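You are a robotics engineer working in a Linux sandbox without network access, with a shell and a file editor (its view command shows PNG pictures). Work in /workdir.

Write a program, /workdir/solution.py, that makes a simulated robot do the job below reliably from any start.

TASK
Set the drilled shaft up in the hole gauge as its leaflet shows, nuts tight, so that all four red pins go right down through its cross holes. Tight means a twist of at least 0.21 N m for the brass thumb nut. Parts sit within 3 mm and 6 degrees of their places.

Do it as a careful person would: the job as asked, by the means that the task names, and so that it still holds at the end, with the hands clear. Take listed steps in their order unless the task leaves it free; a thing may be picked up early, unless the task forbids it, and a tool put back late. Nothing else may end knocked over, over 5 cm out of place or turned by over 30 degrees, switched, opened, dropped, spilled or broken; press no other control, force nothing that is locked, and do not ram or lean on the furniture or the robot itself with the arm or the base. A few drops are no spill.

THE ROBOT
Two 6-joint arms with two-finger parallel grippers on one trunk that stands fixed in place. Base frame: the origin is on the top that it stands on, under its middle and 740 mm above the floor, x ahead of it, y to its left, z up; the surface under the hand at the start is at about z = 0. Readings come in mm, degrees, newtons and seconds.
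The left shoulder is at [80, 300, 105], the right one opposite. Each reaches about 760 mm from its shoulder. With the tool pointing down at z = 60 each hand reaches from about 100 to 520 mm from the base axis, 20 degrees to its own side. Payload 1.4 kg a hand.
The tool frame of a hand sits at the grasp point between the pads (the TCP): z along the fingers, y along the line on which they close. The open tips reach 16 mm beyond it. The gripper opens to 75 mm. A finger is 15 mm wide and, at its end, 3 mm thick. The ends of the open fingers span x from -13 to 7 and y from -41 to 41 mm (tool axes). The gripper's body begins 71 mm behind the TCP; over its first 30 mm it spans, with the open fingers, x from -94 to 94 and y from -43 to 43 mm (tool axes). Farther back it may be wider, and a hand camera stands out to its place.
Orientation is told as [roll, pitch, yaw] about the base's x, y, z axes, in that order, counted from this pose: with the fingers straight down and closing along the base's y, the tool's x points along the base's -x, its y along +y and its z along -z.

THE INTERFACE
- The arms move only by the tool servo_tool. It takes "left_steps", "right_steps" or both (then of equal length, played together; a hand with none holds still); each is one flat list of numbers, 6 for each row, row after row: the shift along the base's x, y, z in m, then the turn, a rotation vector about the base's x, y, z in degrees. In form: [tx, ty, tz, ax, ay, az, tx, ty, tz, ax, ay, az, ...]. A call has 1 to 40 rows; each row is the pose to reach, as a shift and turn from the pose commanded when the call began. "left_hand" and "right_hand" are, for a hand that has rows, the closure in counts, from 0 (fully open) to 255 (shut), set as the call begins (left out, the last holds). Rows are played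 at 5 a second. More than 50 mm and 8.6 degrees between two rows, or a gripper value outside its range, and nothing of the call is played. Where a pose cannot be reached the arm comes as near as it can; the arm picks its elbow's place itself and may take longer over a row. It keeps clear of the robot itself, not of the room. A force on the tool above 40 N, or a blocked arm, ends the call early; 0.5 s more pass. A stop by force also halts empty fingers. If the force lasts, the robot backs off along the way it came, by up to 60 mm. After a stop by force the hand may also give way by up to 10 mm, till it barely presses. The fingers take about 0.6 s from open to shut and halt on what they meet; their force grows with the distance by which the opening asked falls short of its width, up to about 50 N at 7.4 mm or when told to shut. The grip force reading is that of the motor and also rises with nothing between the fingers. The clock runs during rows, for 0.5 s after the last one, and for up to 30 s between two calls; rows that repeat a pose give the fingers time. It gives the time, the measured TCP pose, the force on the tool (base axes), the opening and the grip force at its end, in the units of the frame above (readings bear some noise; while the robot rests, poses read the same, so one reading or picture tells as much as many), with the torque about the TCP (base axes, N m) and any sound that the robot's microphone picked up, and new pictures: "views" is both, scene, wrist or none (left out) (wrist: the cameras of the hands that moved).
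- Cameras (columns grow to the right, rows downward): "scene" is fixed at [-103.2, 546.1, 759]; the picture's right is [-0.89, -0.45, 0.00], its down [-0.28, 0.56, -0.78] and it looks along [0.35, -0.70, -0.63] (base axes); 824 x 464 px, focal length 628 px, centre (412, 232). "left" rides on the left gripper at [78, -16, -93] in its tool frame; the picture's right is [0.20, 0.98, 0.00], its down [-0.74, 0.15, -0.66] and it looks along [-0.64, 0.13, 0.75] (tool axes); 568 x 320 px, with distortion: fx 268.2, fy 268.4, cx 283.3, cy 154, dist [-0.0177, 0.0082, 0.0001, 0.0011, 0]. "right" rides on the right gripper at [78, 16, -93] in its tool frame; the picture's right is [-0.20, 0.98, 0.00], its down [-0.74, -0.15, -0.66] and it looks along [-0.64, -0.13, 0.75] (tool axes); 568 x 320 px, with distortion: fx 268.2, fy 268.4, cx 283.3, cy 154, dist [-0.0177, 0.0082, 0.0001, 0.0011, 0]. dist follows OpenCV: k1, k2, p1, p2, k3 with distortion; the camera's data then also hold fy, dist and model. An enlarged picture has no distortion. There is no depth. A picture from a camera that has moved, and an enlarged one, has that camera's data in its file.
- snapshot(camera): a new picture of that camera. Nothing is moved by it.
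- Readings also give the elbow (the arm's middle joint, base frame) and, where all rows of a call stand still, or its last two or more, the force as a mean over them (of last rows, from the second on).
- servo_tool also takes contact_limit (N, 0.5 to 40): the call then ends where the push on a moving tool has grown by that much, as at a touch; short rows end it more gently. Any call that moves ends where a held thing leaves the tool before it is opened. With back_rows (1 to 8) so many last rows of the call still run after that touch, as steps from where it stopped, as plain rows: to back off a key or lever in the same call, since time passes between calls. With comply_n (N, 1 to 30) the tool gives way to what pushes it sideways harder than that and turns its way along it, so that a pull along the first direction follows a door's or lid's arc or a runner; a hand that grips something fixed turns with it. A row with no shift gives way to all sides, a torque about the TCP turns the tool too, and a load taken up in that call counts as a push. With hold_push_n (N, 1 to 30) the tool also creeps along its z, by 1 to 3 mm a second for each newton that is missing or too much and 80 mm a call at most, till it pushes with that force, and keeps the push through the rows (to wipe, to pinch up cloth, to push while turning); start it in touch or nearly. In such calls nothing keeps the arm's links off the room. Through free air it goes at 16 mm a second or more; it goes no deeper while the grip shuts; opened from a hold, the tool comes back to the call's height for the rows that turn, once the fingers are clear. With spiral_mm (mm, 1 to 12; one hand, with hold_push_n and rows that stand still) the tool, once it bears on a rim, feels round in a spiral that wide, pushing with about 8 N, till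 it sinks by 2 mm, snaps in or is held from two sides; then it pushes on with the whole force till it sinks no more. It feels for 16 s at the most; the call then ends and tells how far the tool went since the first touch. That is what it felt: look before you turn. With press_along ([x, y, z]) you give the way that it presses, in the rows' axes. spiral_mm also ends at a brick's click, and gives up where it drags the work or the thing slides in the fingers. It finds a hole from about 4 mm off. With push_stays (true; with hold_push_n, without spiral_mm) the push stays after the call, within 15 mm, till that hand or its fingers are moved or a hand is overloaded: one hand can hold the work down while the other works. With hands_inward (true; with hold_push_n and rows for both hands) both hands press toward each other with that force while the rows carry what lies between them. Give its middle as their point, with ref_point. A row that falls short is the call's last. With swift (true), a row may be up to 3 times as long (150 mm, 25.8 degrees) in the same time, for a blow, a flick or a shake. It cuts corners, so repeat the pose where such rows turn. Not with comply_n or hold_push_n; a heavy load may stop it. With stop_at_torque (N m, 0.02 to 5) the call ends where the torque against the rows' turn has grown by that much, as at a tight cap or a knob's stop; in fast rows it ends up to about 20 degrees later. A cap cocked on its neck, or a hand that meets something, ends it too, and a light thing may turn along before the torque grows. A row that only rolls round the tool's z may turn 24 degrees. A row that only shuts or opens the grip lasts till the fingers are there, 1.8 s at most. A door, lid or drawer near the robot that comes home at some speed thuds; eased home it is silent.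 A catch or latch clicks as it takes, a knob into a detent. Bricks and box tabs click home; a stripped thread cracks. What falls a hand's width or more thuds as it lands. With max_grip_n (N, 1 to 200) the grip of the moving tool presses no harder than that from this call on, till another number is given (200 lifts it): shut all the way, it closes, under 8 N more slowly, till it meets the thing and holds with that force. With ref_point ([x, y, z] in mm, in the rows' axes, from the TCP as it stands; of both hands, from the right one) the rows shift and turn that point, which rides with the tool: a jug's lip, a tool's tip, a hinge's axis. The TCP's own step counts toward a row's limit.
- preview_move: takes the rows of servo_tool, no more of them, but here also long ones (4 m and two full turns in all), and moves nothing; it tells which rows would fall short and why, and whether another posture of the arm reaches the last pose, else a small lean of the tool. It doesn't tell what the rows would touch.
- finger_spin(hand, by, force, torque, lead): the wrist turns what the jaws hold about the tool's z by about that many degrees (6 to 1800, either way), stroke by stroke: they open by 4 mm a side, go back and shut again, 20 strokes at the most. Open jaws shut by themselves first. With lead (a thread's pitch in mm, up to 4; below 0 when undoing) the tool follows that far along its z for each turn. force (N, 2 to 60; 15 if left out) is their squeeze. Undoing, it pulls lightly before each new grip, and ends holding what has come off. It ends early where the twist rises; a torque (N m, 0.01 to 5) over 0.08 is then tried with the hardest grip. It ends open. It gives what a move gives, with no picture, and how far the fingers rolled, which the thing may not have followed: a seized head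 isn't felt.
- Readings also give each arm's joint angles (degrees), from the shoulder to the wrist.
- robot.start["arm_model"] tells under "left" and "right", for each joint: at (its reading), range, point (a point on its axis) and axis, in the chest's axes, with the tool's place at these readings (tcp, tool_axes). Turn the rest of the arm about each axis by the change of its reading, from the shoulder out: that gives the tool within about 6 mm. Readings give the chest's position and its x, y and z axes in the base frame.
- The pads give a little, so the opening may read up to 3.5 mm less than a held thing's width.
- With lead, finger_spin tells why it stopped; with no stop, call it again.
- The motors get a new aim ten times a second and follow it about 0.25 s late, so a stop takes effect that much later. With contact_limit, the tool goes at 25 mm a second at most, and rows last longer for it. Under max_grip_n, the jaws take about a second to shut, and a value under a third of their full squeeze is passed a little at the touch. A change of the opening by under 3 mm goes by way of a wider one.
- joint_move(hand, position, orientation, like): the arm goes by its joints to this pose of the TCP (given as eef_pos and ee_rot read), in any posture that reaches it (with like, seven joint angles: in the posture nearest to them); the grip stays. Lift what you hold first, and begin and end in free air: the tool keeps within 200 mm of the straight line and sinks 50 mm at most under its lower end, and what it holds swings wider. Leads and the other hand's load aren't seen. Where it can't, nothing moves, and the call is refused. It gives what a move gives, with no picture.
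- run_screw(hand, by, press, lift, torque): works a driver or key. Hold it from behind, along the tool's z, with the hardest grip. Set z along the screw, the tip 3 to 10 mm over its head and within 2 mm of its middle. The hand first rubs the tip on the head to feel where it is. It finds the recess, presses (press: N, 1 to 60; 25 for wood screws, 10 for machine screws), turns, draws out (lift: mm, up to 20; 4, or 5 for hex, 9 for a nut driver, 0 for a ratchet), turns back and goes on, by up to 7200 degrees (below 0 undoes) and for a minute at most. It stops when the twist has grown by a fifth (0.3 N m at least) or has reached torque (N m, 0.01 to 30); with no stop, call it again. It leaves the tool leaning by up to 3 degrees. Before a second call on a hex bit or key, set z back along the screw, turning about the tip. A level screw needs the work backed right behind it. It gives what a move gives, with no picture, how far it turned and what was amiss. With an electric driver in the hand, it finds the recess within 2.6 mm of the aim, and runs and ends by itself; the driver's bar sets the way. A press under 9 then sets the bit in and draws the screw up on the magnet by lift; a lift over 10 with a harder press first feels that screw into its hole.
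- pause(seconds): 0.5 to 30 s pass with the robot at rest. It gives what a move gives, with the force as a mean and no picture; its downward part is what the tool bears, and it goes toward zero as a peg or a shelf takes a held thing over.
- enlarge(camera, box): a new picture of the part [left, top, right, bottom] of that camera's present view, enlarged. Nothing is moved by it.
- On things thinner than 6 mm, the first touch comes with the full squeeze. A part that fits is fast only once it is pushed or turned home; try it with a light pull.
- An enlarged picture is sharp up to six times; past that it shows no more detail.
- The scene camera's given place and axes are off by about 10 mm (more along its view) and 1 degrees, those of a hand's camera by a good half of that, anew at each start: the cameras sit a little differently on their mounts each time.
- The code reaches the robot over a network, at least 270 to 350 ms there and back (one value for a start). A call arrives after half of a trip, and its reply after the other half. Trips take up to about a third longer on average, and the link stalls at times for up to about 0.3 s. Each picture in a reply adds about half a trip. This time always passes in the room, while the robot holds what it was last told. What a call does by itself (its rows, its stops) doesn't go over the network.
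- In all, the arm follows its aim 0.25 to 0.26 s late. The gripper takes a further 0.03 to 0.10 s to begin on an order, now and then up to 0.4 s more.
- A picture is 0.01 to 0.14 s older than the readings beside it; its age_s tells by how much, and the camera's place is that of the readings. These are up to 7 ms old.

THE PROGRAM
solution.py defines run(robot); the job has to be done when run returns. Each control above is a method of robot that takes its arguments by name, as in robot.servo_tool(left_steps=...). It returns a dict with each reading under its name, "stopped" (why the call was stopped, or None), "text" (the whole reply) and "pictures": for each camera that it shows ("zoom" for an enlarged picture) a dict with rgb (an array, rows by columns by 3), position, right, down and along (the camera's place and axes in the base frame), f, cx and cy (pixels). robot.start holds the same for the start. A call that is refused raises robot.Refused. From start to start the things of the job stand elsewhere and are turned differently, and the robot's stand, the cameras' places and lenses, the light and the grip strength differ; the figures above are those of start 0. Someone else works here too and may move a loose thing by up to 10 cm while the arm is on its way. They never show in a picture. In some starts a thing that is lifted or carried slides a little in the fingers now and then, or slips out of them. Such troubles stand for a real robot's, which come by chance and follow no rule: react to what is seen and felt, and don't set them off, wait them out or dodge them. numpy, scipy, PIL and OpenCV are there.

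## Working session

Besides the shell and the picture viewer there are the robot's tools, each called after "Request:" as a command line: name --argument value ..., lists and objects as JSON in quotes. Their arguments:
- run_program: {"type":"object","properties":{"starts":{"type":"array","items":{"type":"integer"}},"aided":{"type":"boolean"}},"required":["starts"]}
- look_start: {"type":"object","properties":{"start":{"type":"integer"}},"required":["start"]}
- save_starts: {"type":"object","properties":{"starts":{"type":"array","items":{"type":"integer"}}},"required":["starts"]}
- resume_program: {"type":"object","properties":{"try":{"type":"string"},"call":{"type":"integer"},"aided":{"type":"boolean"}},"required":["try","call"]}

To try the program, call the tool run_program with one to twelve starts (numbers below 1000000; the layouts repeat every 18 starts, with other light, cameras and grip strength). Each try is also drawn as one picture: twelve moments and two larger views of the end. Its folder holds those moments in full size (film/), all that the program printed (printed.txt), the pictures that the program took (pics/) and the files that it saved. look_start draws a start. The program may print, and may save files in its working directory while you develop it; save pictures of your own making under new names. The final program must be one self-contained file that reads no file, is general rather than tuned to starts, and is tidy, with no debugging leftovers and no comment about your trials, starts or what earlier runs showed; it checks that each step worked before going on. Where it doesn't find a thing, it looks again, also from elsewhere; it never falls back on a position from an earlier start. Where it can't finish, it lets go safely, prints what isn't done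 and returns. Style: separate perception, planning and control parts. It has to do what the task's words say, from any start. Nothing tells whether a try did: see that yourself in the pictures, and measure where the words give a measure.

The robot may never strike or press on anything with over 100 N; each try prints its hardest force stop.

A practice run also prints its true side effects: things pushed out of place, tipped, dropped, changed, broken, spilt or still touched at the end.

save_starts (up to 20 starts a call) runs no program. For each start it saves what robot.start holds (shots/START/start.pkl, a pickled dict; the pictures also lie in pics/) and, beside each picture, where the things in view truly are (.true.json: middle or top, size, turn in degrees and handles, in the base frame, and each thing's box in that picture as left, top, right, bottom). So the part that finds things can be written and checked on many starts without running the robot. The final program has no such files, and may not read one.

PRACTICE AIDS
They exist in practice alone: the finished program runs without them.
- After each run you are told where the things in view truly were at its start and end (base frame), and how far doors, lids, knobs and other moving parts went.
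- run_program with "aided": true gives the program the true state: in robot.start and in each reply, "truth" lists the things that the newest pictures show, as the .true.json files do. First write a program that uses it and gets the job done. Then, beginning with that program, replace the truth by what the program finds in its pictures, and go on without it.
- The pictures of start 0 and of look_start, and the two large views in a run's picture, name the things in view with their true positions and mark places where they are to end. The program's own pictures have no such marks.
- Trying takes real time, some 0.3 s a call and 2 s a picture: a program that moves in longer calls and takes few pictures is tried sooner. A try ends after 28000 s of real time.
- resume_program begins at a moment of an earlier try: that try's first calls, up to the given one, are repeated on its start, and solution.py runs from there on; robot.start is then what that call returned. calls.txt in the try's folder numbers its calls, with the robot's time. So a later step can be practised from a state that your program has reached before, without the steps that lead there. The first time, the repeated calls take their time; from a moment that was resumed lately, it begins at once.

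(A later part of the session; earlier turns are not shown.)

Request:
run_program --starts '[129,130,131,132,133,134,135,136,137,138,139,140]'

```text
start 129: the program ran to its end; ended at 1700 s after 622 calls; force stops 0; side effects: none; picture: runs/035_start129/film.png
truly, at the start (base frame, mm): vee block middle [158.0, 1.0, 15.0], turned 166.0 degrees; vee block middle [416.0, -62.0, 15.0], turned -116.0 degrees; drilled shaft middle [417.0, 65.0, 21.0], turned -88.0 degrees; gauge bar middle [430.0, -260.0, 6.0], turned -89.0 degrees; check pin middle [169.0, 188.0, 7.0], turned 109.0 degrees; check pin middle [351.0, 185.0, 30.0], turned 77.0 degrees; check pin middle [134.0, 98.0, 7.0], turned -144.0 degrees; check pin middle [322.0, 125.0, 30.0], turned -90.0 degrees; brass thumb nut middle [291.0, -263.0, 8.0], turned -119.0 degrees; brass thumb nut middle [233.0, -336.0, 8.0], turned 22.0 degrees; long pillar middle [382.0, 256.0, 52.0], turned 90.0 degrees; roller shaft middle [382.0, 368.0, 75.0], turned 90.0 degrees; thumb nut middle [322.0, 256.0, 16.0], turned 90.0 degrees; toothed pulley middle [322.0, 368.0, 15.0], turned 90.0 degrees; kitting board middle [292.0, 312.0, 17.0], turned -90.0 degrees; feed roller middle [262.0, 312.0, 19.0], turned 90.0 degrees
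truly, at the end (base frame, mm): vee block middle [287.0, 1.0, 33.0], turned -90.0 degrees; vee block middle [287.0, -121.0, 33.0], turned -90.0 degrees; gauge bar middle [287.0, -60.0, 59.0], turned -90.0 degrees; check pin middle [287.0, -21.0, 60.0], turned 101.0 degrees; check pin middle [287.0, -47.0, 60.0], turned -34.0 degrees; check pin middle [287.0, -99.0, 60.0], turned 85.0 degrees; check pin middle [287.0, -73.0, 60.0], turned -136.0 degrees; brass thumb nut middle [286.0, -161.0, 73.0], turned -85.0 degrees; brass thumb nut middle [287.0, 41.0, 73.0], turned 116.0 degrees; roller shaft middle [382.0, 368.0, 75.0], turned 90.0 degrees; short sleeve middle [262.0, 368.0, 23.0], turned 90.0 degrees; toothed pulley middle [322.0, 368.0, 15.0], turned 90.0 degrees; top plate middle [381.0, 510.0, 5.0], turned -90.0 degrees; feed roller middle [262.0, 312.0, 19.0], turned 90.0 degrees; kitting board middle [292.0, 312.0, 17.0], turned -90.0 degrees; feed roller middle [202.0, 312.0, 19.0], turned 90.0 degrees
Trying again: the right arm was stopped in row 9 (right hand): the held thing left the tool; the commanded pose is now the measured one
Trying again: the vee block 1 cannot be lined up
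The shaft is set up, with all four pins down.

start 130: the program ran to its end; ended at 1390 s after 523 calls; force stops 0; side effects: none; picture: runs/035_start130/film.png
truly, at the start (base frame, mm): vee block middle [372.0, -48.0, 15.0], turned 106.0 degrees; vee block middle [239.0, -249.0, 15.0], turned -15.0 degrees; drilled shaft middle [427.0, 65.0, 21.0], turned -90.0 degrees; gauge bar middle [427.0, -190.0, 6.0], turned -90.0 degrees; check pin middle [117.0, 136.0, 7.0], turned -96.0 degrees; check pin middle [369.0, 157.0, 30.0], turned 81.0 degrees; check pin middle [319.0, 120.0, 30.0], turned 81.0 degrees; check pin middle [363.0, 114.0, 30.0], turned 81.0 degrees; brass thumb nut middle [348.0, -259.0, 8.0], turned 134.0 degrees; brass thumb nut middle [284.0, -318.0, 8.0], turned -166.0 degrees; long pillar middle [382.0, 256.0, 52.0], turned 90.0 degrees; roller shaft middle [382.0, 368.0, 75.0], turned 90.0 degrees; thumb nut middle [322.0, 256.0, 16.0], turned 90.0 degrees; toothed pulley middle [322.0, 368.0, 15.0], turned 90.0 degrees; kitting board middle [292.0, 312.0, 17.0], turned -90.0 degrees; feed roller middle [262.0, 312.0, 19.0], turned 90.0 degrees
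truly, at the end (base frame, mm): vee block middle [286.0, 1.0, 33.0], turned 90.0 degrees; vee block middle [286.0, -121.0, 33.0], turned 90.0 degrees; gauge bar middle [286.0, -60.0, 59.0], turned -90.0 degrees; check pin middle [286.0, -21.0, 60.0], turned 105.0 degrees; check pin middle [286.0, -47.0, 60.0], turned 6.0 degrees; check pin middle [286.0, -73.0, 60.0], turned 81.0 degrees; check pin middle [286.0, -99.0, 60.0], turned -145.0 degrees; brass thumb nut middle [286.0, -161.0, 73.0], turned 179.0 degrees; brass thumb nut middle [286.0, 41.0, 73.0], turned -116.0 degrees; feed unit base middle [261.0, 510.0, 63.0], turned -90.0 degrees; short sleeve middle [262.0, 368.0, 23.0], turned 90.0 degrees; roller shaft middle [382.0, 368.0, 75.0], turned 90.0 degrees; toothed pulley middle [322.0, 368.0, 15.0], turned 90.0 degrees; bronze bush middle [202.0, 368.0, 17.0], turned 90.0 degrees; top plate middle [381.0, 510.0, 5.0], turned -90.0 degrees; feed roller middle [262.0, 312.0, 19.0], turned 90.0 degrees
The shaft is set up, with all four pins down.

start 131: the program ran to its end; ended at 1639 s after 600 calls; force stops 0; side effects: none; picture: runs/035_start131/film.png
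truly, at the start (base frame, mm): vee block middle [150.0, -221.0, 15.0], turned -21.0 degrees; vee block middle [298.0, -381.0, 15.0], turned 49.0 degrees; drilled shaft middle [384.0, 157.0, 21.0], turned -102.0 degrees; gauge bar middle [401.0, -139.0, 6.0], turned -89.0 degrees; check pin middle [98.0, 176.0, 7.0], turned -25.0 degrees; check pin middle [316.0, 233.0, 7.0], turned 163.0 degrees; check pin middle [239.0, 168.0, 30.0], turned 90.0 degrees; check pin middle [300.0, 145.0, 7.0], turned -45.0 degrees; brass thumb nut middle [333.0, -119.0, 8.0], turned -18.0 degrees; brass thumb nut middle [294.0, -242.0, 8.0], turned -18.0 degrees; long pillar middle [332.0, 306.0, 52.0], turned 90.0 degrees; roller shaft middle [332.0, 418.0, 75.0], turned 90.0 degrees; thumb nut middle [272.0, 306.0, 16.0], turned 90.0 degrees; single shaft rest middle [384.0, 157.0, 12.0], turned -102.0 degrees; pin holder middle [261.0, 190.0, 18.0], turned -90.0 degrees; kitting board middle [242.0, 362.0, 17.0], turned -90.0 degrees
truly, at the end (base frame, mm): vee block middle [237.0, -71.0, 33.0], turned 90.0 degrees; vee block middle [236.0, 51.0, 33.0], turned 90.0 degrees; gauge bar middle [237.0, -10.0, 59.0], turned -90.0 degrees; check pin middle [237.0, 3.0, 60.0], turned 29.0 degrees; check pin middle [237.0, -23.0, 60.0], turned -139.0 degrees; check pin middle [236.0, 29.0, 60.0], turned 29.0 degrees; check pin middle [237.0, -49.0, 60.0], turned -111.0 degrees; brass thumb nut middle [237.0, -111.0, 73.0], turned -2.0 degrees; brass thumb nut middle [236.0, 91.0, 73.0], turned 13.0 degrees; roller shaft middle [332.0, 418.0, 75.0], turned 90.0 degrees; toothed pulley middle [272.0, 418.0, 15.0], turned 90.0 degrees; feed roller middle [212.0, 362.0, 19.0], turned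 90.0 degrees; kitting board middle [242.0, 362.0, 17.0], turned -90.0 degrees; long pillar middle [332.0, 306.0, 52.0], turned 90.0 degrees; feed unit base middle [211.0, 560.0, 63.0], turned -90.0 degrees; top plate middle [331.0, 560.0, 5.0], turned -90.0 degrees
Trying again: the right arm was stopped in row 9 (right hand): the held thing left the tool; the commanded pose is now the measured one
The shaft is set up, with all four pins down.

start 132: the program ran to its end; ended at 1822 s after 582 calls; force stops 0; side effects: none; picture: runs/035_start132/film.png
truly, at the start (base frame, mm): vee block middle [397.0, -338.0, 15.0], turned -69.0 degrees; vee block middle [242.0, -255.0, 15.0], turned -19.0 degrees; drilled shaft middle [415.0, 55.0, 21.0], turned -88.0 degrees; gauge bar middle [420.0, -175.0, 6.0], turned -90.0 degrees; check pin middle [127.0, 123.0, 7.0], turned -32.0 degrees; check pin middle [289.0, 118.0, 30.0], turned 90.0 degrees; check pin middle [341.0, 88.0, 7.0], turned -78.0 degrees; brass thumb nut middle [368.0, -131.0, 8.0], turned 124.0 degrees; brass thumb nut middle [357.0, -231.0, 8.0], turned 162.0 degrees; long pillar middle [381.0, 256.0, 52.0], turned 90.0 degrees; roller shaft middle [381.0, 368.0, 75.0], turned 90.0 degrees; thumb nut middle [321.0, 256.0, 16.0], turned 90.0 degrees; toothed pulley middle [321.0, 368.0, 15.0], turned 90.0 degrees; kitting board middle [291.0, 312.0, 17.0], turned -90.0 degrees; feed roller middle [261.0, 312.0, 19.0], turned 90.0 degrees; pin holder middle [311.0, 140.0, 18.0], turned -90.0 degrees
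truly, at the end (base frame, mm): vee block middle [287.0, 1.0, 33.0], turned 90.0 degrees; vee block middle [286.0, -121.0, 33.0], turned 90.0 degrees; gauge bar middle [287.0, -60.0, 59.0], turned -90.0 degrees; check pin middle [287.0, -73.0, 60.0], turned 77.0 degrees; check pin middle [287.0, -21.0, 60.0], turned 64.0 degrees; check pin middle [287.0, -47.0, 60.0], turned 10.0 degrees; check pin middle [287.0, -99.0, 60.0], turned 45.0 degrees; brass thumb nut middle [287.0, 41.0, 73.0], turned 148.0 degrees; brass thumb nut middle [287.0, -161.0, 73.0], turned -170.0 degrees; roller shaft middle [381.0, 368.0, 75.0], turned 90.0 degrees; feed roller middle [261.0, 312.0, 19.0], turned 90.0 degrees; kitting board middle [291.0, 312.0, 17.0], turned -90.0 degrees; bronze bush middle [201.0, 256.0, 17.0], turned 90.0 degrees; feed roller leaflet middle [570.0, 510.0, 133.0], turned -90.0 degrees; navy work shirt middle [111.0, -686.0, 18.0]; pin holder middle [307.0, 153.0, 18.0], turned -87.0 degrees
Trying again: the bar is not seen between the fingers
Trying again: the fingers do not get round the pin
The shaft is set up, with all four pins down.

start 133: the program ran to its end; ended at 1513 s after 553 calls; force stops 0; side effects: none; picture: runs/035_start133/film.png
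truly, at the start (base frame, mm): vee block middle [149.0, -5.0, 15.0], turned 3.0 degrees; vee block middle [342.0, -423.0, 15.0], turned -33.0 degrees; drilled shaft middle [439.0, 120.0, 21.0], turned -85.0 degrees; gauge bar middle [427.0, -182.0, 6.0], turned 102.0 degrees; check pin middle [183.0, 211.0, 30.0], turned 90.0 degrees; check pin middle [237.0, 181.0, 30.0], turned 82.0 degrees; check pin middle [178.0, 126.0, 30.0], turned 159.0 degrees; check pin middle [351.0, 143.0, 7.0], turned 31.0 degrees; brass thumb nut middle [300.0, -261.0, 8.0], turned 61.0 degrees; brass thumb nut middle [236.0, -337.0, 8.0], turned 77.0 degrees; long pillar middle [381.0, 256.0, 52.0], turned 90.0 degrees; roller shaft middle [382.0, 368.0, 75.0], turned 90.0 degrees; toothed pulley middle [321.0, 368.0, 15.0], turned 90.0 degrees; kitting board middle [291.0, 312.0, 17.0], turned -90.0 degrees; feed roller middle [261.0, 312.0, 19.0], turned 90.0 degrees; short sleeve middle [261.0, 368.0, 23.0], turned 90.0 degrees
truly, at the end (base frame, mm): vee block middle [286.0, -121.0, 33.0], turned 90.0 degrees; vee block middle [287.0, 1.0, 33.0], turned 90.0 degrees; gauge bar middle [287.0, -60.0, 59.0], turned 90.0 degrees; check pin middle [287.0, -99.0, 60.0], turned -14.0 degrees; check pin middle [287.0, -21.0, 60.0], turned 173.0 degrees; check pin middle [287.0, -73.0, 60.0], turned -167.0 degrees; check pin middle [287.0, -47.0, 60.0], turned 88.0 degrees; brass thumb nut middle [287.0, 41.0, 73.0], turned 94.0 degrees; brass thumb nut middle [287.0, -161.0, 73.0], turned 37.0 degrees; feed unit base middle [261.0, 510.0, 63.0], turned -90.0 degrees; short sleeve middle [261.0, 368.0, 23.0], turned 90.0 degrees; roller shaft middle [382.0, 368.0, 75.0], turned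 90.0 degrees; toothed pulley middle [321.0, 368.0, 15.0], turned 90.0 degrees; top plate middle [381.0, 510.0, 5.0], turned -90.0 degrees; feed roller middle [261.0, 312.0, 19.0], turned 90.0 degrees; kitting board middle [291.0, 312.0, 17.0], turned -90.0 degrees
Trying again: the bar is not seen between the fingers
The shaft is set up, with all four pins down.

start 134: the program ran to its end; ended at 1584 s after 554 calls; force stops 0; side effects: none; picture: runs/035_start134/film.png
truly, at the start (base frame, mm): vee block middle [70.0, -491.0, 15.0], turned -106.0 degrees; vee block middle [192.0, -320.0, 15.0], turned 53.0 degrees; drilled shaft middle [431.0, -205.0, 21.0], turned -91.0 degrees; gauge bar middle [428.0, -544.0, 6.0], turned -83.0 degrees; check pin middle [136.0, -129.0, 7.0], turned 179.0 degrees; check pin middle [363.0, -150.0, 30.0], turned 83.0 degrees; check pin middle [314.0, -188.0, 30.0], turned 83.0 degrees; check pin middle [379.0, -205.0, 7.0], turned -21.0 degrees; brass thumb nut middle [357.0, -594.0, 8.0], turned 170.0 degrees; brass thumb nut middle [333.0, -655.0, 8.0], turned -130.0 degrees; roller shaft middle [382.0, 352.0, 75.0], turned 90.0 degrees; toothed pulley middle [322.0, 352.0, 15.0], turned 90.0 degrees; top plate middle [382.0, 210.0, 5.0], turned -90.0 degrees; single shaft rest middle [431.0, -205.0, 12.0], turned -90.0 degrees; hole gauge base middle [287.0, -360.0, 39.0], turned -90.0 degrees; short sleeve middle [262.0, 352.0, 23.0], turned 90.0 degrees
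truly, at the end (base frame, mm): vee block middle [287.0, -299.0, 33.0], turned 90.0 degrees; vee block middle [287.0, -421.0, 33.0], turned -90.0 degrees; drilled shaft middle [287.0, -360.0, 44.0], turned 90.0 degrees; gauge bar middle [287.0, -360.0, 59.0], turned -90.0 degrees; check pin middle [287.0, -347.0, 60.0], turned 125.0 degrees; check pin middle [287.0, -373.0, 60.0], turned -39.0 degrees; check pin middle [287.0, -321.0, 60.0], turned -27.0 degrees; check pin middle [287.0, -399.0, 60.0], turned -156.0 degrees; brass thumb nut middle [286.0, -259.0, 73.0], turned -98.0 degrees; brass thumb nut middle [287.0, -461.0, 73.0], turned -171.0 degrees; feed roller middle [262.0, 408.0, 19.0], turned 90.0 degrees; thumb nut middle [322.0, 464.0, 16.0], turned 90.0 degrees; long pillar middle [382.0, 464.0, 52.0], turned 90.0 degrees; bronze bush middle [202.0, 464.0, 17.0], turned 90.0 degrees; kitting board middle [292.0, 408.0, 17.0], turned -90.0 degrees; feed roller middle [202.0, 408.0, 19.0], turned 90.0 degrees
The shaft is set up, with all four pins down.

start 135: the program ran to its end; ended at 1576 s after 579 calls; force stops 0; side effects: none; picture: runs/035_start135/film.png
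truly, at the start (base frame, mm): vee block middle [279.0, -271.0, 15.0], turned 31.0 degrees; vee block middle [160.0, -16.0, 15.0], turned 128.0 degrees; drilled shaft middle [399.0, 41.0, 21.0], turned -69.0 degrees; gauge bar middle [428.0, -210.0, 6.0], turned -90.0 degrees; check pin middle [151.0, 128.0, 7.0], turned 80.0 degrees; check pin middle [249.0, 144.0, 30.0], turned 89.0 degrees; check pin middle [204.0, 101.0, 30.0], turned 89.0 degrees; check pin middle [248.0, 100.0, 30.0], turned 89.0 degrees; brass thumb nut middle [361.0, -262.0, 8.0], turned 161.0 degrees; brass thumb nut middle [245.0, -389.0, 8.0], turned 60.0 degrees; long pillar middle [382.0, 256.0, 52.0], turned 90.0 degrees; roller shaft middle [381.0, 368.0, 75.0], turned 90.0 degrees; toothed pulley middle [321.0, 368.0, 15.0], turned 90.0 degrees; kitting board middle [291.0, 312.0, 17.0], turned -90.0 degrees; feed roller middle [261.0, 312.0, 19.0], turned 90.0 degrees; short sleeve middle [261.0, 368.0, 23.0], turned 90.0 degrees
truly, at the end (base frame, mm): vee block middle [286.0, -121.0, 33.0], turned 90.0 degrees; vee block middle [287.0, 1.0, 33.0], turned 90.0 degrees; gauge bar middle [286.0, -60.0, 59.0], turned -90.0 degrees; check pin middle [286.0, -21.0, 60.0], turned -82.0 degrees; check pin middle [287.0, -73.0, 60.0], turned 54.0 degrees; check pin middle [286.0, -47.0, 60.0], turned 4.0 degrees; check pin middle [286.0, -99.0, 60.0], turned -5.0 degrees; brass thumb nut middle [286.0, -161.0, 73.0], turned -168.0 degrees; brass thumb nut middle [287.0, 41.0, 73.0], turned 153.0 degrees; feed unit base middle [262.0, 510.0, 63.0], turned -90.0 degrees; short sleeve middle [261.0, 368.0, 23.0], turned 90.0 degrees; roller shaft middle [381.0, 368.0, 75.0], turned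 90.0 degrees; toothed pulley middle [321.0, 368.0, 15.0], turned 90.0 degrees; top plate middle [382.0, 510.0, 5.0], turned -90.0 degrees; feed roller middle [261.0, 312.0, 19.0], turned 90.0 degrees; kitting board middle [291.0, 312.0, 17.0], turned -90.0 degrees
Trying again: the right arm was stopped in row 10 (right hand): the held thing left the tool; the commanded pose is now the measured one
Trying again: the right arm was stopped in row 8 (right hand): the held thing left the tool; the commanded pose is now the measured one
The shaft is set up, with all four pins down.

start 136: the program ran to its end; ended at 1587 s after 574 calls; force stops 0; side effects: none; picture: runs/035_start136/film.png
truly, at the start (base frame, mm): vee block middle [185.0, -234.0, 15.0], turned 62.0 degrees; vee block middle [279.0, -306.0, 15.0], turned -49.0 degrees; drilled shaft middle [415.0, 121.0, 21.0], turned -85.0 degrees; gauge bar middle [422.0, -131.0, 6.0], turned -96.0 degrees; check pin middle [117.0, 87.0, 7.0], turned -150.0 degrees; check pin middle [361.0, 234.0, 7.0], turned -172.0 degrees; check pin middle [280.0, 191.0, 30.0], turned 86.0 degrees; check pin middle [324.0, 188.0, 30.0], turned 86.0 degrees; brass thumb nut middle [268.0, -202.0, 8.0], turned -88.0 degrees; brass thumb nut middle [342.0, -257.0, 8.0], turned 89.0 degrees; long pillar middle [382.0, 306.0, 52.0], turned 90.0 degrees; thumb nut middle [322.0, 306.0, 16.0], turned 90.0 degrees; roller shaft middle [382.0, 418.0, 75.0], turned 90.0 degrees; pin holder middle [304.0, 211.0, 18.0], turned -94.0 degrees; kitting board middle [292.0, 362.0, 17.0], turned -90.0 degrees; toothed pulley middle [322.0, 418.0, 15.0], turned 90.0 degrees
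truly, at the end (base frame, mm): vee block middle [288.0, -76.0, 33.0], turned 91.0 degrees; vee block middle [286.0, 46.0, 33.0], turned 91.0 degrees; gauge bar middle [288.0, -15.0, 59.0], turned -89.0 degrees; check pin middle [288.0, -28.0, 60.0], turned 95.0 degrees; check pin middle [287.0, -2.0, 60.0], turned 77.0 degrees; check pin middle [287.0, 24.0, 60.0], turned 11.0 degrees; check pin middle [288.0, -54.0, 60.0], turned 11.0 degrees; brass thumb nut middle [289.0, -116.0, 73.0], turned -55.0 degrees; brass thumb nut middle [286.0, 86.0, 73.0], turned 124.0 degrees; roller shaft middle [382.0, 418.0, 75.0], turned 90.0 degrees; short sleeve middle [262.0, 418.0, 23.0], turned 90.0 degrees; toothed pulley middle [322.0, 418.0, 15.0], turned 90.0 degrees; bronze bush middle [202.0, 418.0, 17.0], turned 90.0 degrees; feed roller middle [262.0, 362.0, 19.0], turned 90.0 degrees; kitting board middle [292.0, 362.0, 17.0], turned -90.0 degrees; feed unit base middle [261.0, 560.0, 63.0], turned -90.0 degrees
The shaft is set up, with all four pins down.

start 137: the program ran to its end; ended at 735 s after 290 calls; force stops 0; side effects: none; picture: runs/035_start137/film.png
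truly, at the start (base frame, mm): vee block middle [159.0, -168.0, 15.0], turned -79.0 degrees; vee block middle [193.0, -325.0, 15.0], turned 65.0 degrees; drilled shaft middle [450.0, 94.0, 21.0], turned -89.0 degrees; gauge bar middle [434.0, -146.0, 6.0], turned 80.0 degrees; check pin middle [279.0, 176.0, 30.0], turned 63.0 degrees; check pin middle [318.0, 156.0, 30.0], turned 63.0 degrees; check pin middle [259.0, 137.0, 30.0], turned 63.0 degrees; check pin middle [383.0, 51.0, 7.0], turned 51.0 degrees; brass thumb nut middle [240.0, -221.0, 8.0], turned 164.0 degrees; brass thumb nut middle [310.0, -228.0, 8.0], turned 129.0 degrees; long pillar middle [382.0, 256.0, 52.0], turned 90.0 degrees; roller shaft middle [382.0, 368.0, 75.0], turned 90.0 degrees; thumb nut middle [322.0, 256.0, 16.0], turned 90.0 degrees; toothed pulley middle [322.0, 368.0, 15.0], turned 90.0 degrees; kitting board middle [292.0, 312.0, 17.0], turned -90.0 degrees; feed roller middle [262.0, 312.0, 19.0], turned 90.0 degrees
truly, at the end (base frame, mm): vee block middle [287.0, 1.0, 33.0], turned -90.0 degrees; vee block middle [287.0, -121.0, 33.0], turned 90.0 degrees; gauge bar middle [286.0, -60.0, 59.0], turned 90.0 degrees; check pin middle [279.0, 176.0, 30.0], turned 63.0 degrees; check pin middle [318.0, 156.0, 30.0], turned 63.0 degrees; check pin middle [259.0, 137.0, 30.0], turned 63.0 degrees; check pin middle [383.0, 51.0, 7.0], turned 51.0 degrees; brass thumb nut middle [282.0, 43.0, 81.0], turned -79.0 degrees; brass thumb nut middle [310.0, -228.0, 8.0], turned 129.0 degrees; roller shaft middle [382.0, 368.0, 75.0], turned 90.0 degrees; feed unit base middle [261.0, 510.0, 63.0], turned -90.0 degrees; short sleeve middle [262.0, 368.0, 23.0], turned 90.0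 degrees; toothed pulley middle [322.0, 368.0, 15.0], turned 90.0 degrees; bronze bush middle [202.0, 368.0, 17.0], turned 90.0 degrees; top plate middle [381.0, 510.0, 5.0], turned -90.0 degrees; feed roller middle [262.0, 312.0, 19.0], turned 90.0 degrees
Trying again: the right arm was stopped in row 8 (right hand): the held thing left the tool; the commanded pose is now the measured one
Trying again: the thumb nut 2 is not seen on its stud
Trying again: the thumb nut 2 is not seen on its stud
Trying again: the thumb nut 2 is not seen on its stud
Trying again: the thumb nut 2 is not seen on its stud
Trying again: the thumb nut 2 is not seen on its stud
Trying again: the thumb nut 2 is not seen on its stud
Trying again: the thumb nut 2 is not seen on its stud
Trying again: the thumb nut 2 is not seen on its stud
Trying again: the thumb nut 2 is not seen on its stud
Trying again: the thumb nut 2 is not seen on its stud
Trying again: the thumb nut 2 is not seen on its stud
Trying again: the thumb nut 2 is not seen on its stud
Trying again: the thumb nut 2 is not seen on its stud
Stopping: too many tries at the thumb nut 1
Not done: thumb nut 1, thumb nut 2, pin 1, pin 2, pin 3, pin 4

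start 138: the program ran to its end; ended at 1548 s after 585 calls; force stops 0; side effects: none; picture: runs/035_start138/film.png
truly, at the start (base frame, mm): vee block middle [189.0, -52.0, 15.0], turned -35.0 degrees; vee block middle [181.0, -184.0, 15.0], turned -9.0 degrees; drilled shaft middle [427.0, 120.0, 21.0], turned -91.0 degrees; gauge bar middle [421.0, -112.0, 6.0], turned -88.0 degrees; check pin middle [161.0, 227.0, 7.0], turned -25.0 degrees; check pin middle [352.0, 238.0, 30.0], turned 90.0 degrees; check pin middle [307.0, 194.0, 30.0], turned 90.0 degrees; check pin middle [359.0, 156.0, 7.0], turned -87.0 degrees; brass thumb nut middle [350.0, -234.0, 8.0], turned 46.0 degrees; brass thumb nut middle [335.0, -170.0, 8.0], turned -95.0 degrees; long pillar middle [382.0, 306.0, 52.0], turned 90.0 degrees; thumb nut middle [322.0, 306.0, 16.0], turned 90.0 degrees; roller shaft middle [382.0, 418.0, 75.0], turned 90.0 degrees; pin holder middle [330.0, 216.0, 18.0], turned -90.0 degrees; kitting board middle [292.0, 362.0, 17.0], turned -90.0 degrees; toothed pulley middle [322.0, 418.0, 15.0], turned 90.0 degrees
truly, at the end (base frame, mm): vee block middle [286.0, -71.0, 33.0], turned -90.0 degrees; vee block middle [287.0, 51.0, 33.0], turned 90.0 degrees; gauge bar middle [286.0, -10.0, 59.0], turned -90.0 degrees; check pin middle [286.0, 3.0, 60.0], turned 14.0 degrees; check pin middle [286.0, 29.0, 60.0], turned 15.0 degrees; check pin middle [286.0, -23.0, 60.0], turned 24.0 degrees; check pin middle [286.0, -49.0, 60.0], turned 60.0 degrees; brass thumb nut middle [287.0, 91.0, 73.0], turned 80.0 degrees; brass thumb nut middle [286.0, -111.0, 73.0], turned -16.0 degrees; short sleeve middle [262.0, 418.0, 23.0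], turned 90.0 degrees; toothed pulley middle [322.0, 418.0, 15.0], turned 90.0 degrees; bronze bush middle [202.0, 418.0, 17.0], turned 90.0 degrees; feed roller middle [262.0, 362.0, 19.0], turned 90.0 degrees; kitting board middle [292.0, 362.0, 17.0], turned -90.0 degrees; feed roller middle [202.0, 362.0, 19.0], turned 90.0 degrees; feed unit base middle [262.0, 560.0, 63.0], turned -90.0 degrees
The shaft is set up, with all four pins down.

start 139: the program ran to its end; ended at 1393 s after 522 calls; force stops 0; side effects: none; picture: runs/035_start139/film.png
truly, at the start (base frame, mm): vee block middle [95.0, -25.0, 15.0], turned 60.0 degrees; vee block middle [157.0, -149.0, 15.0], turned -89.0 degrees; drilled shaft middle [432.0, 100.0, 21.0], turned -95.0 degrees; gauge bar middle [424.0, -193.0, 6.0], turned -93.0 degrees; check pin middle [224.0, 113.0, 7.0], turned -86.0 degrees; check pin middle [355.0, 192.0, 30.0], turned 96.0 degrees; check pin middle [316.0, 144.0, 30.0], turned 96.0 degrees; check pin middle [359.0, 148.0, 30.0], turned 96.0 degrees; brass thumb nut middle [254.0, -249.0, 8.0], turned -116.0 degrees; brass thumb nut middle [325.0, -288.0, 8.0], turned 12.0 degrees; long pillar middle [382.0, 256.0, 52.0], turned 90.0 degrees; roller shaft middle [382.0, 368.0, 75.0], turned 90.0 degrees; thumb nut middle [322.0, 256.0, 16.0], turned 90.0 degrees; toothed pulley middle [322.0, 368.0, 15.0], turned 90.0 degrees; kitting board middle [292.0, 312.0, 17.0], turned -90.0 degrees; feed roller middle [262.0, 312.0, 19.0], turned 90.0 degrees
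truly, at the end (base frame, mm): vee block middle [286.0, -121.0, 33.0], turned 90.0 degrees; vee block middle [286.0, 1.0, 33.0], turned -90.0 degrees; gauge bar middle [286.0, -60.0, 59.0], turned -90.0 degrees; check pin middle [286.0, -46.0, 60.0], turned 97.0 degrees; check pin middle [286.0, -73.0, 60.0], turned -113.0 degrees; check pin middle [286.0, -98.0, 60.0], turned 47.0 degrees; check pin middle [286.0, -21.0, 60.0], turned -144.0 degrees; brass thumb nut middle [286.0, 41.0, 73.0], turned -54.0 degrees; brass thumb nut middle [286.0, -161.0, 73.0], turned 62.0 degrees; feed unit base middle [261.0, 510.0, 63.0], turned -90.0 degrees; roller shaft middle [382.0, 368.0, 75.0], turned 90.0 degrees; short sleeve middle [262.0, 368.0, 23.0], turned 90.0 degrees; toothed pulley middle [322.0, 368.0, 15.0], turned 90.0 degrees; bronze bush middle [202.0, 368.0, 17.0], turned 90.0 degrees; top plate middle [381.0, 510.0, 5.0], turned -90.0 degrees; feed roller middle [262.0, 312.0, 19.0], turned 90.0 degrees
Trying again: the bar is not seen between the fingers
The shaft is set up, with all four pins down.

start 140: the program ran to its end; ended at 1652 s after 625 calls; force stops 0; side effects: none; picture: runs/035_start140/film.png
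truly, at the start (base frame, mm): vee block middle [223.0, -275.0, 15.0], turned -134.0 degrees; vee block middle [288.0, -250.0, 15.0], turned 134.0 degrees; drilled shaft middle [427.0, 65.0, 21.0], turned -90.0 degrees; gauge bar middle [426.0, -209.0, 6.0], turned -92.0 degrees; check pin middle [154.0, 176.0, 7.0], turned -142.0 degrees; check pin middle [356.0, 183.0, 30.0], turned 97.0 degrees; check pin middle [317.0, 134.0, 30.0], turned 97.0 degrees; check pin middle [360.0, 118.0, 30.0], turned -61.0 degrees; brass thumb nut middle [368.0, -256.0, 8.0], turned -61.0 degrees; brass thumb nut middle [337.0, -345.0, 8.0], turned 13.0 degrees; long pillar middle [382.0, 256.0, 52.0], turned 90.0 degrees; roller shaft middle [382.0, 368.0, 75.0], turned 90.0 degrees; thumb nut middle [322.0, 256.0, 16.0], turned 90.0 degrees; toothed pulley middle [322.0, 368.0, 15.0], turned 90.0 degrees; kitting board middle [292.0, 312.0, 17.0], turned -90.0 degrees; feed roller middle [262.0, 312.0, 19.0], turned 90.0 degrees
truly, at the end (base frame, mm): vee block middle [286.0, -121.0, 33.0], turned -90.0 degrees; vee block middle [287.0, 1.0, 33.0], turned -90.0 degrees; gauge bar middle [287.0, -60.0, 59.0], turned -90.0 degrees; check pin middle [287.0, -73.0, 60.0], turned 96.0 degrees; check pin middle [286.0, -47.0, 60.0], turned 121.0 degrees; check pin middle [287.0, -99.0, 60.0], turned 32.0 degrees; check pin middle [287.0, -21.0, 60.0], turned 125.0 degrees; brass thumb nut middle [286.0, -161.0, 73.0], turned -22.0 degrees; brass thumb nut middle [286.0, 41.0, 73.0], turned 67.0 degrees; roller shaft middle [382.0, 368.0, 75.0], turned 90.0 degrees; short sleeve middle [262.0, 368.0, 23.0], turned 90.0 degrees; feed unit base middle [261.0, 510.0, 63.0],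 turned -90.0 degrees; toothed pulley middle [322.0, 368.0, 15.0], turned 90.0 degrees; bronze bush middle [202.0, 368.0, 17.0], turned 90.0 degrees; feed roller middle [262.0, 312.0, 19.0], turned 90.0 degrees; top plate middle [381.0, 510.0, 5.0], turned -90.0 degrees
The shaft is set up, with all four pins down.
```

```bash
cd /workdir; cp solution.py dev/final_035.py; ls runs/035_start137; ls runs/035_start137/pics | tail -60 | grep png | tr '\n' ' '; sed -n 205,262p runs/035_start137/calls.txt | cut -c1-200
```

```text
calls.txt
film
film.png
pics
printed.txt
solution.py
277_left.png 278_zoom.png 279_left.png 280_zoom.png 283_left.png 284_zoom.png 287_left.png 288_zoom.png 291_left.png 292_zoom.png 295_left.png 297_zoom.png 299_left.png 300_zoom.png 301_left.png 302_zoom.png 308_left.png 309_zoom.png 313_left.png 314_zoom.png 317_left.png 318_zoom.png 321_left.png 322_zoom.png 325_left.png 326_zoom.png 329_left.png 330_zoom.png 334_left.png 335_zoom.png 205 552.0 s servo_tool
206 552.5 s enlarge
207 556.4 s servo_tool
208 556.9 s enlarge
209 559.7 s servo_tool
210 561.3 s servo_tool
211 564.2 s servo_tool
212 564.7 s enlarge
213 570.1 s servo_tool
214 570.6 s enlarge
215 579.6 s servo_tool
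216 585.0 s servo_tool
217 585.5 s enlarge
218 589.6 s servo_tool
219 593.0 s servo_tool
220 593.5 s enlarge
221 595.4 s servo_tool
222 598.3 s servo_tool
223 600.0 s servo_tool
224 600.5 s enlarge
225 602.4 s servo_tool
226 605.3 s servo_tool
227 607.1 s servo_tool
228 607.7 s enlarge
229 611.7 s servo_tool
230 615.2 s servo_tool
231 615.8 s enlarge
232 618.5 s servo_tool
233 619.0 s enlarge
234 621.5 s servo_tool
235 622.0 s enlarge
236 623.9 s servo_tool
237 626.7 s servo_tool
238 628.3 s servo_tool
239 628.9 s enlarge
240 630.7 s servo_tool
241 633.6 s servo_tool
242 635.4 s servo_tool
243 636.0 s enlarge
244 637.8 s servo_tool
245 640.7 s servo_tool
246 642.6 s servo_tool
247 643.1 s enlarge
248 645.0 s servo_tool
249 647.9 s servo_tool
250 649.7 s servo_tool
251 650.3 s enlarge
252 654.4 s servo_tool
253 657.9 s servo_tool
254 658.4 s enlarge
255 661.0 s servo_tool
256 661.6 s enlarge
257 663.5 s servo_tool
258 673.0 s servo_tool
259 674.4 s servo_tool
260 676.0 s servo_tool
261 679.9 s servo_tool
262 682.1 s servo_tool
```

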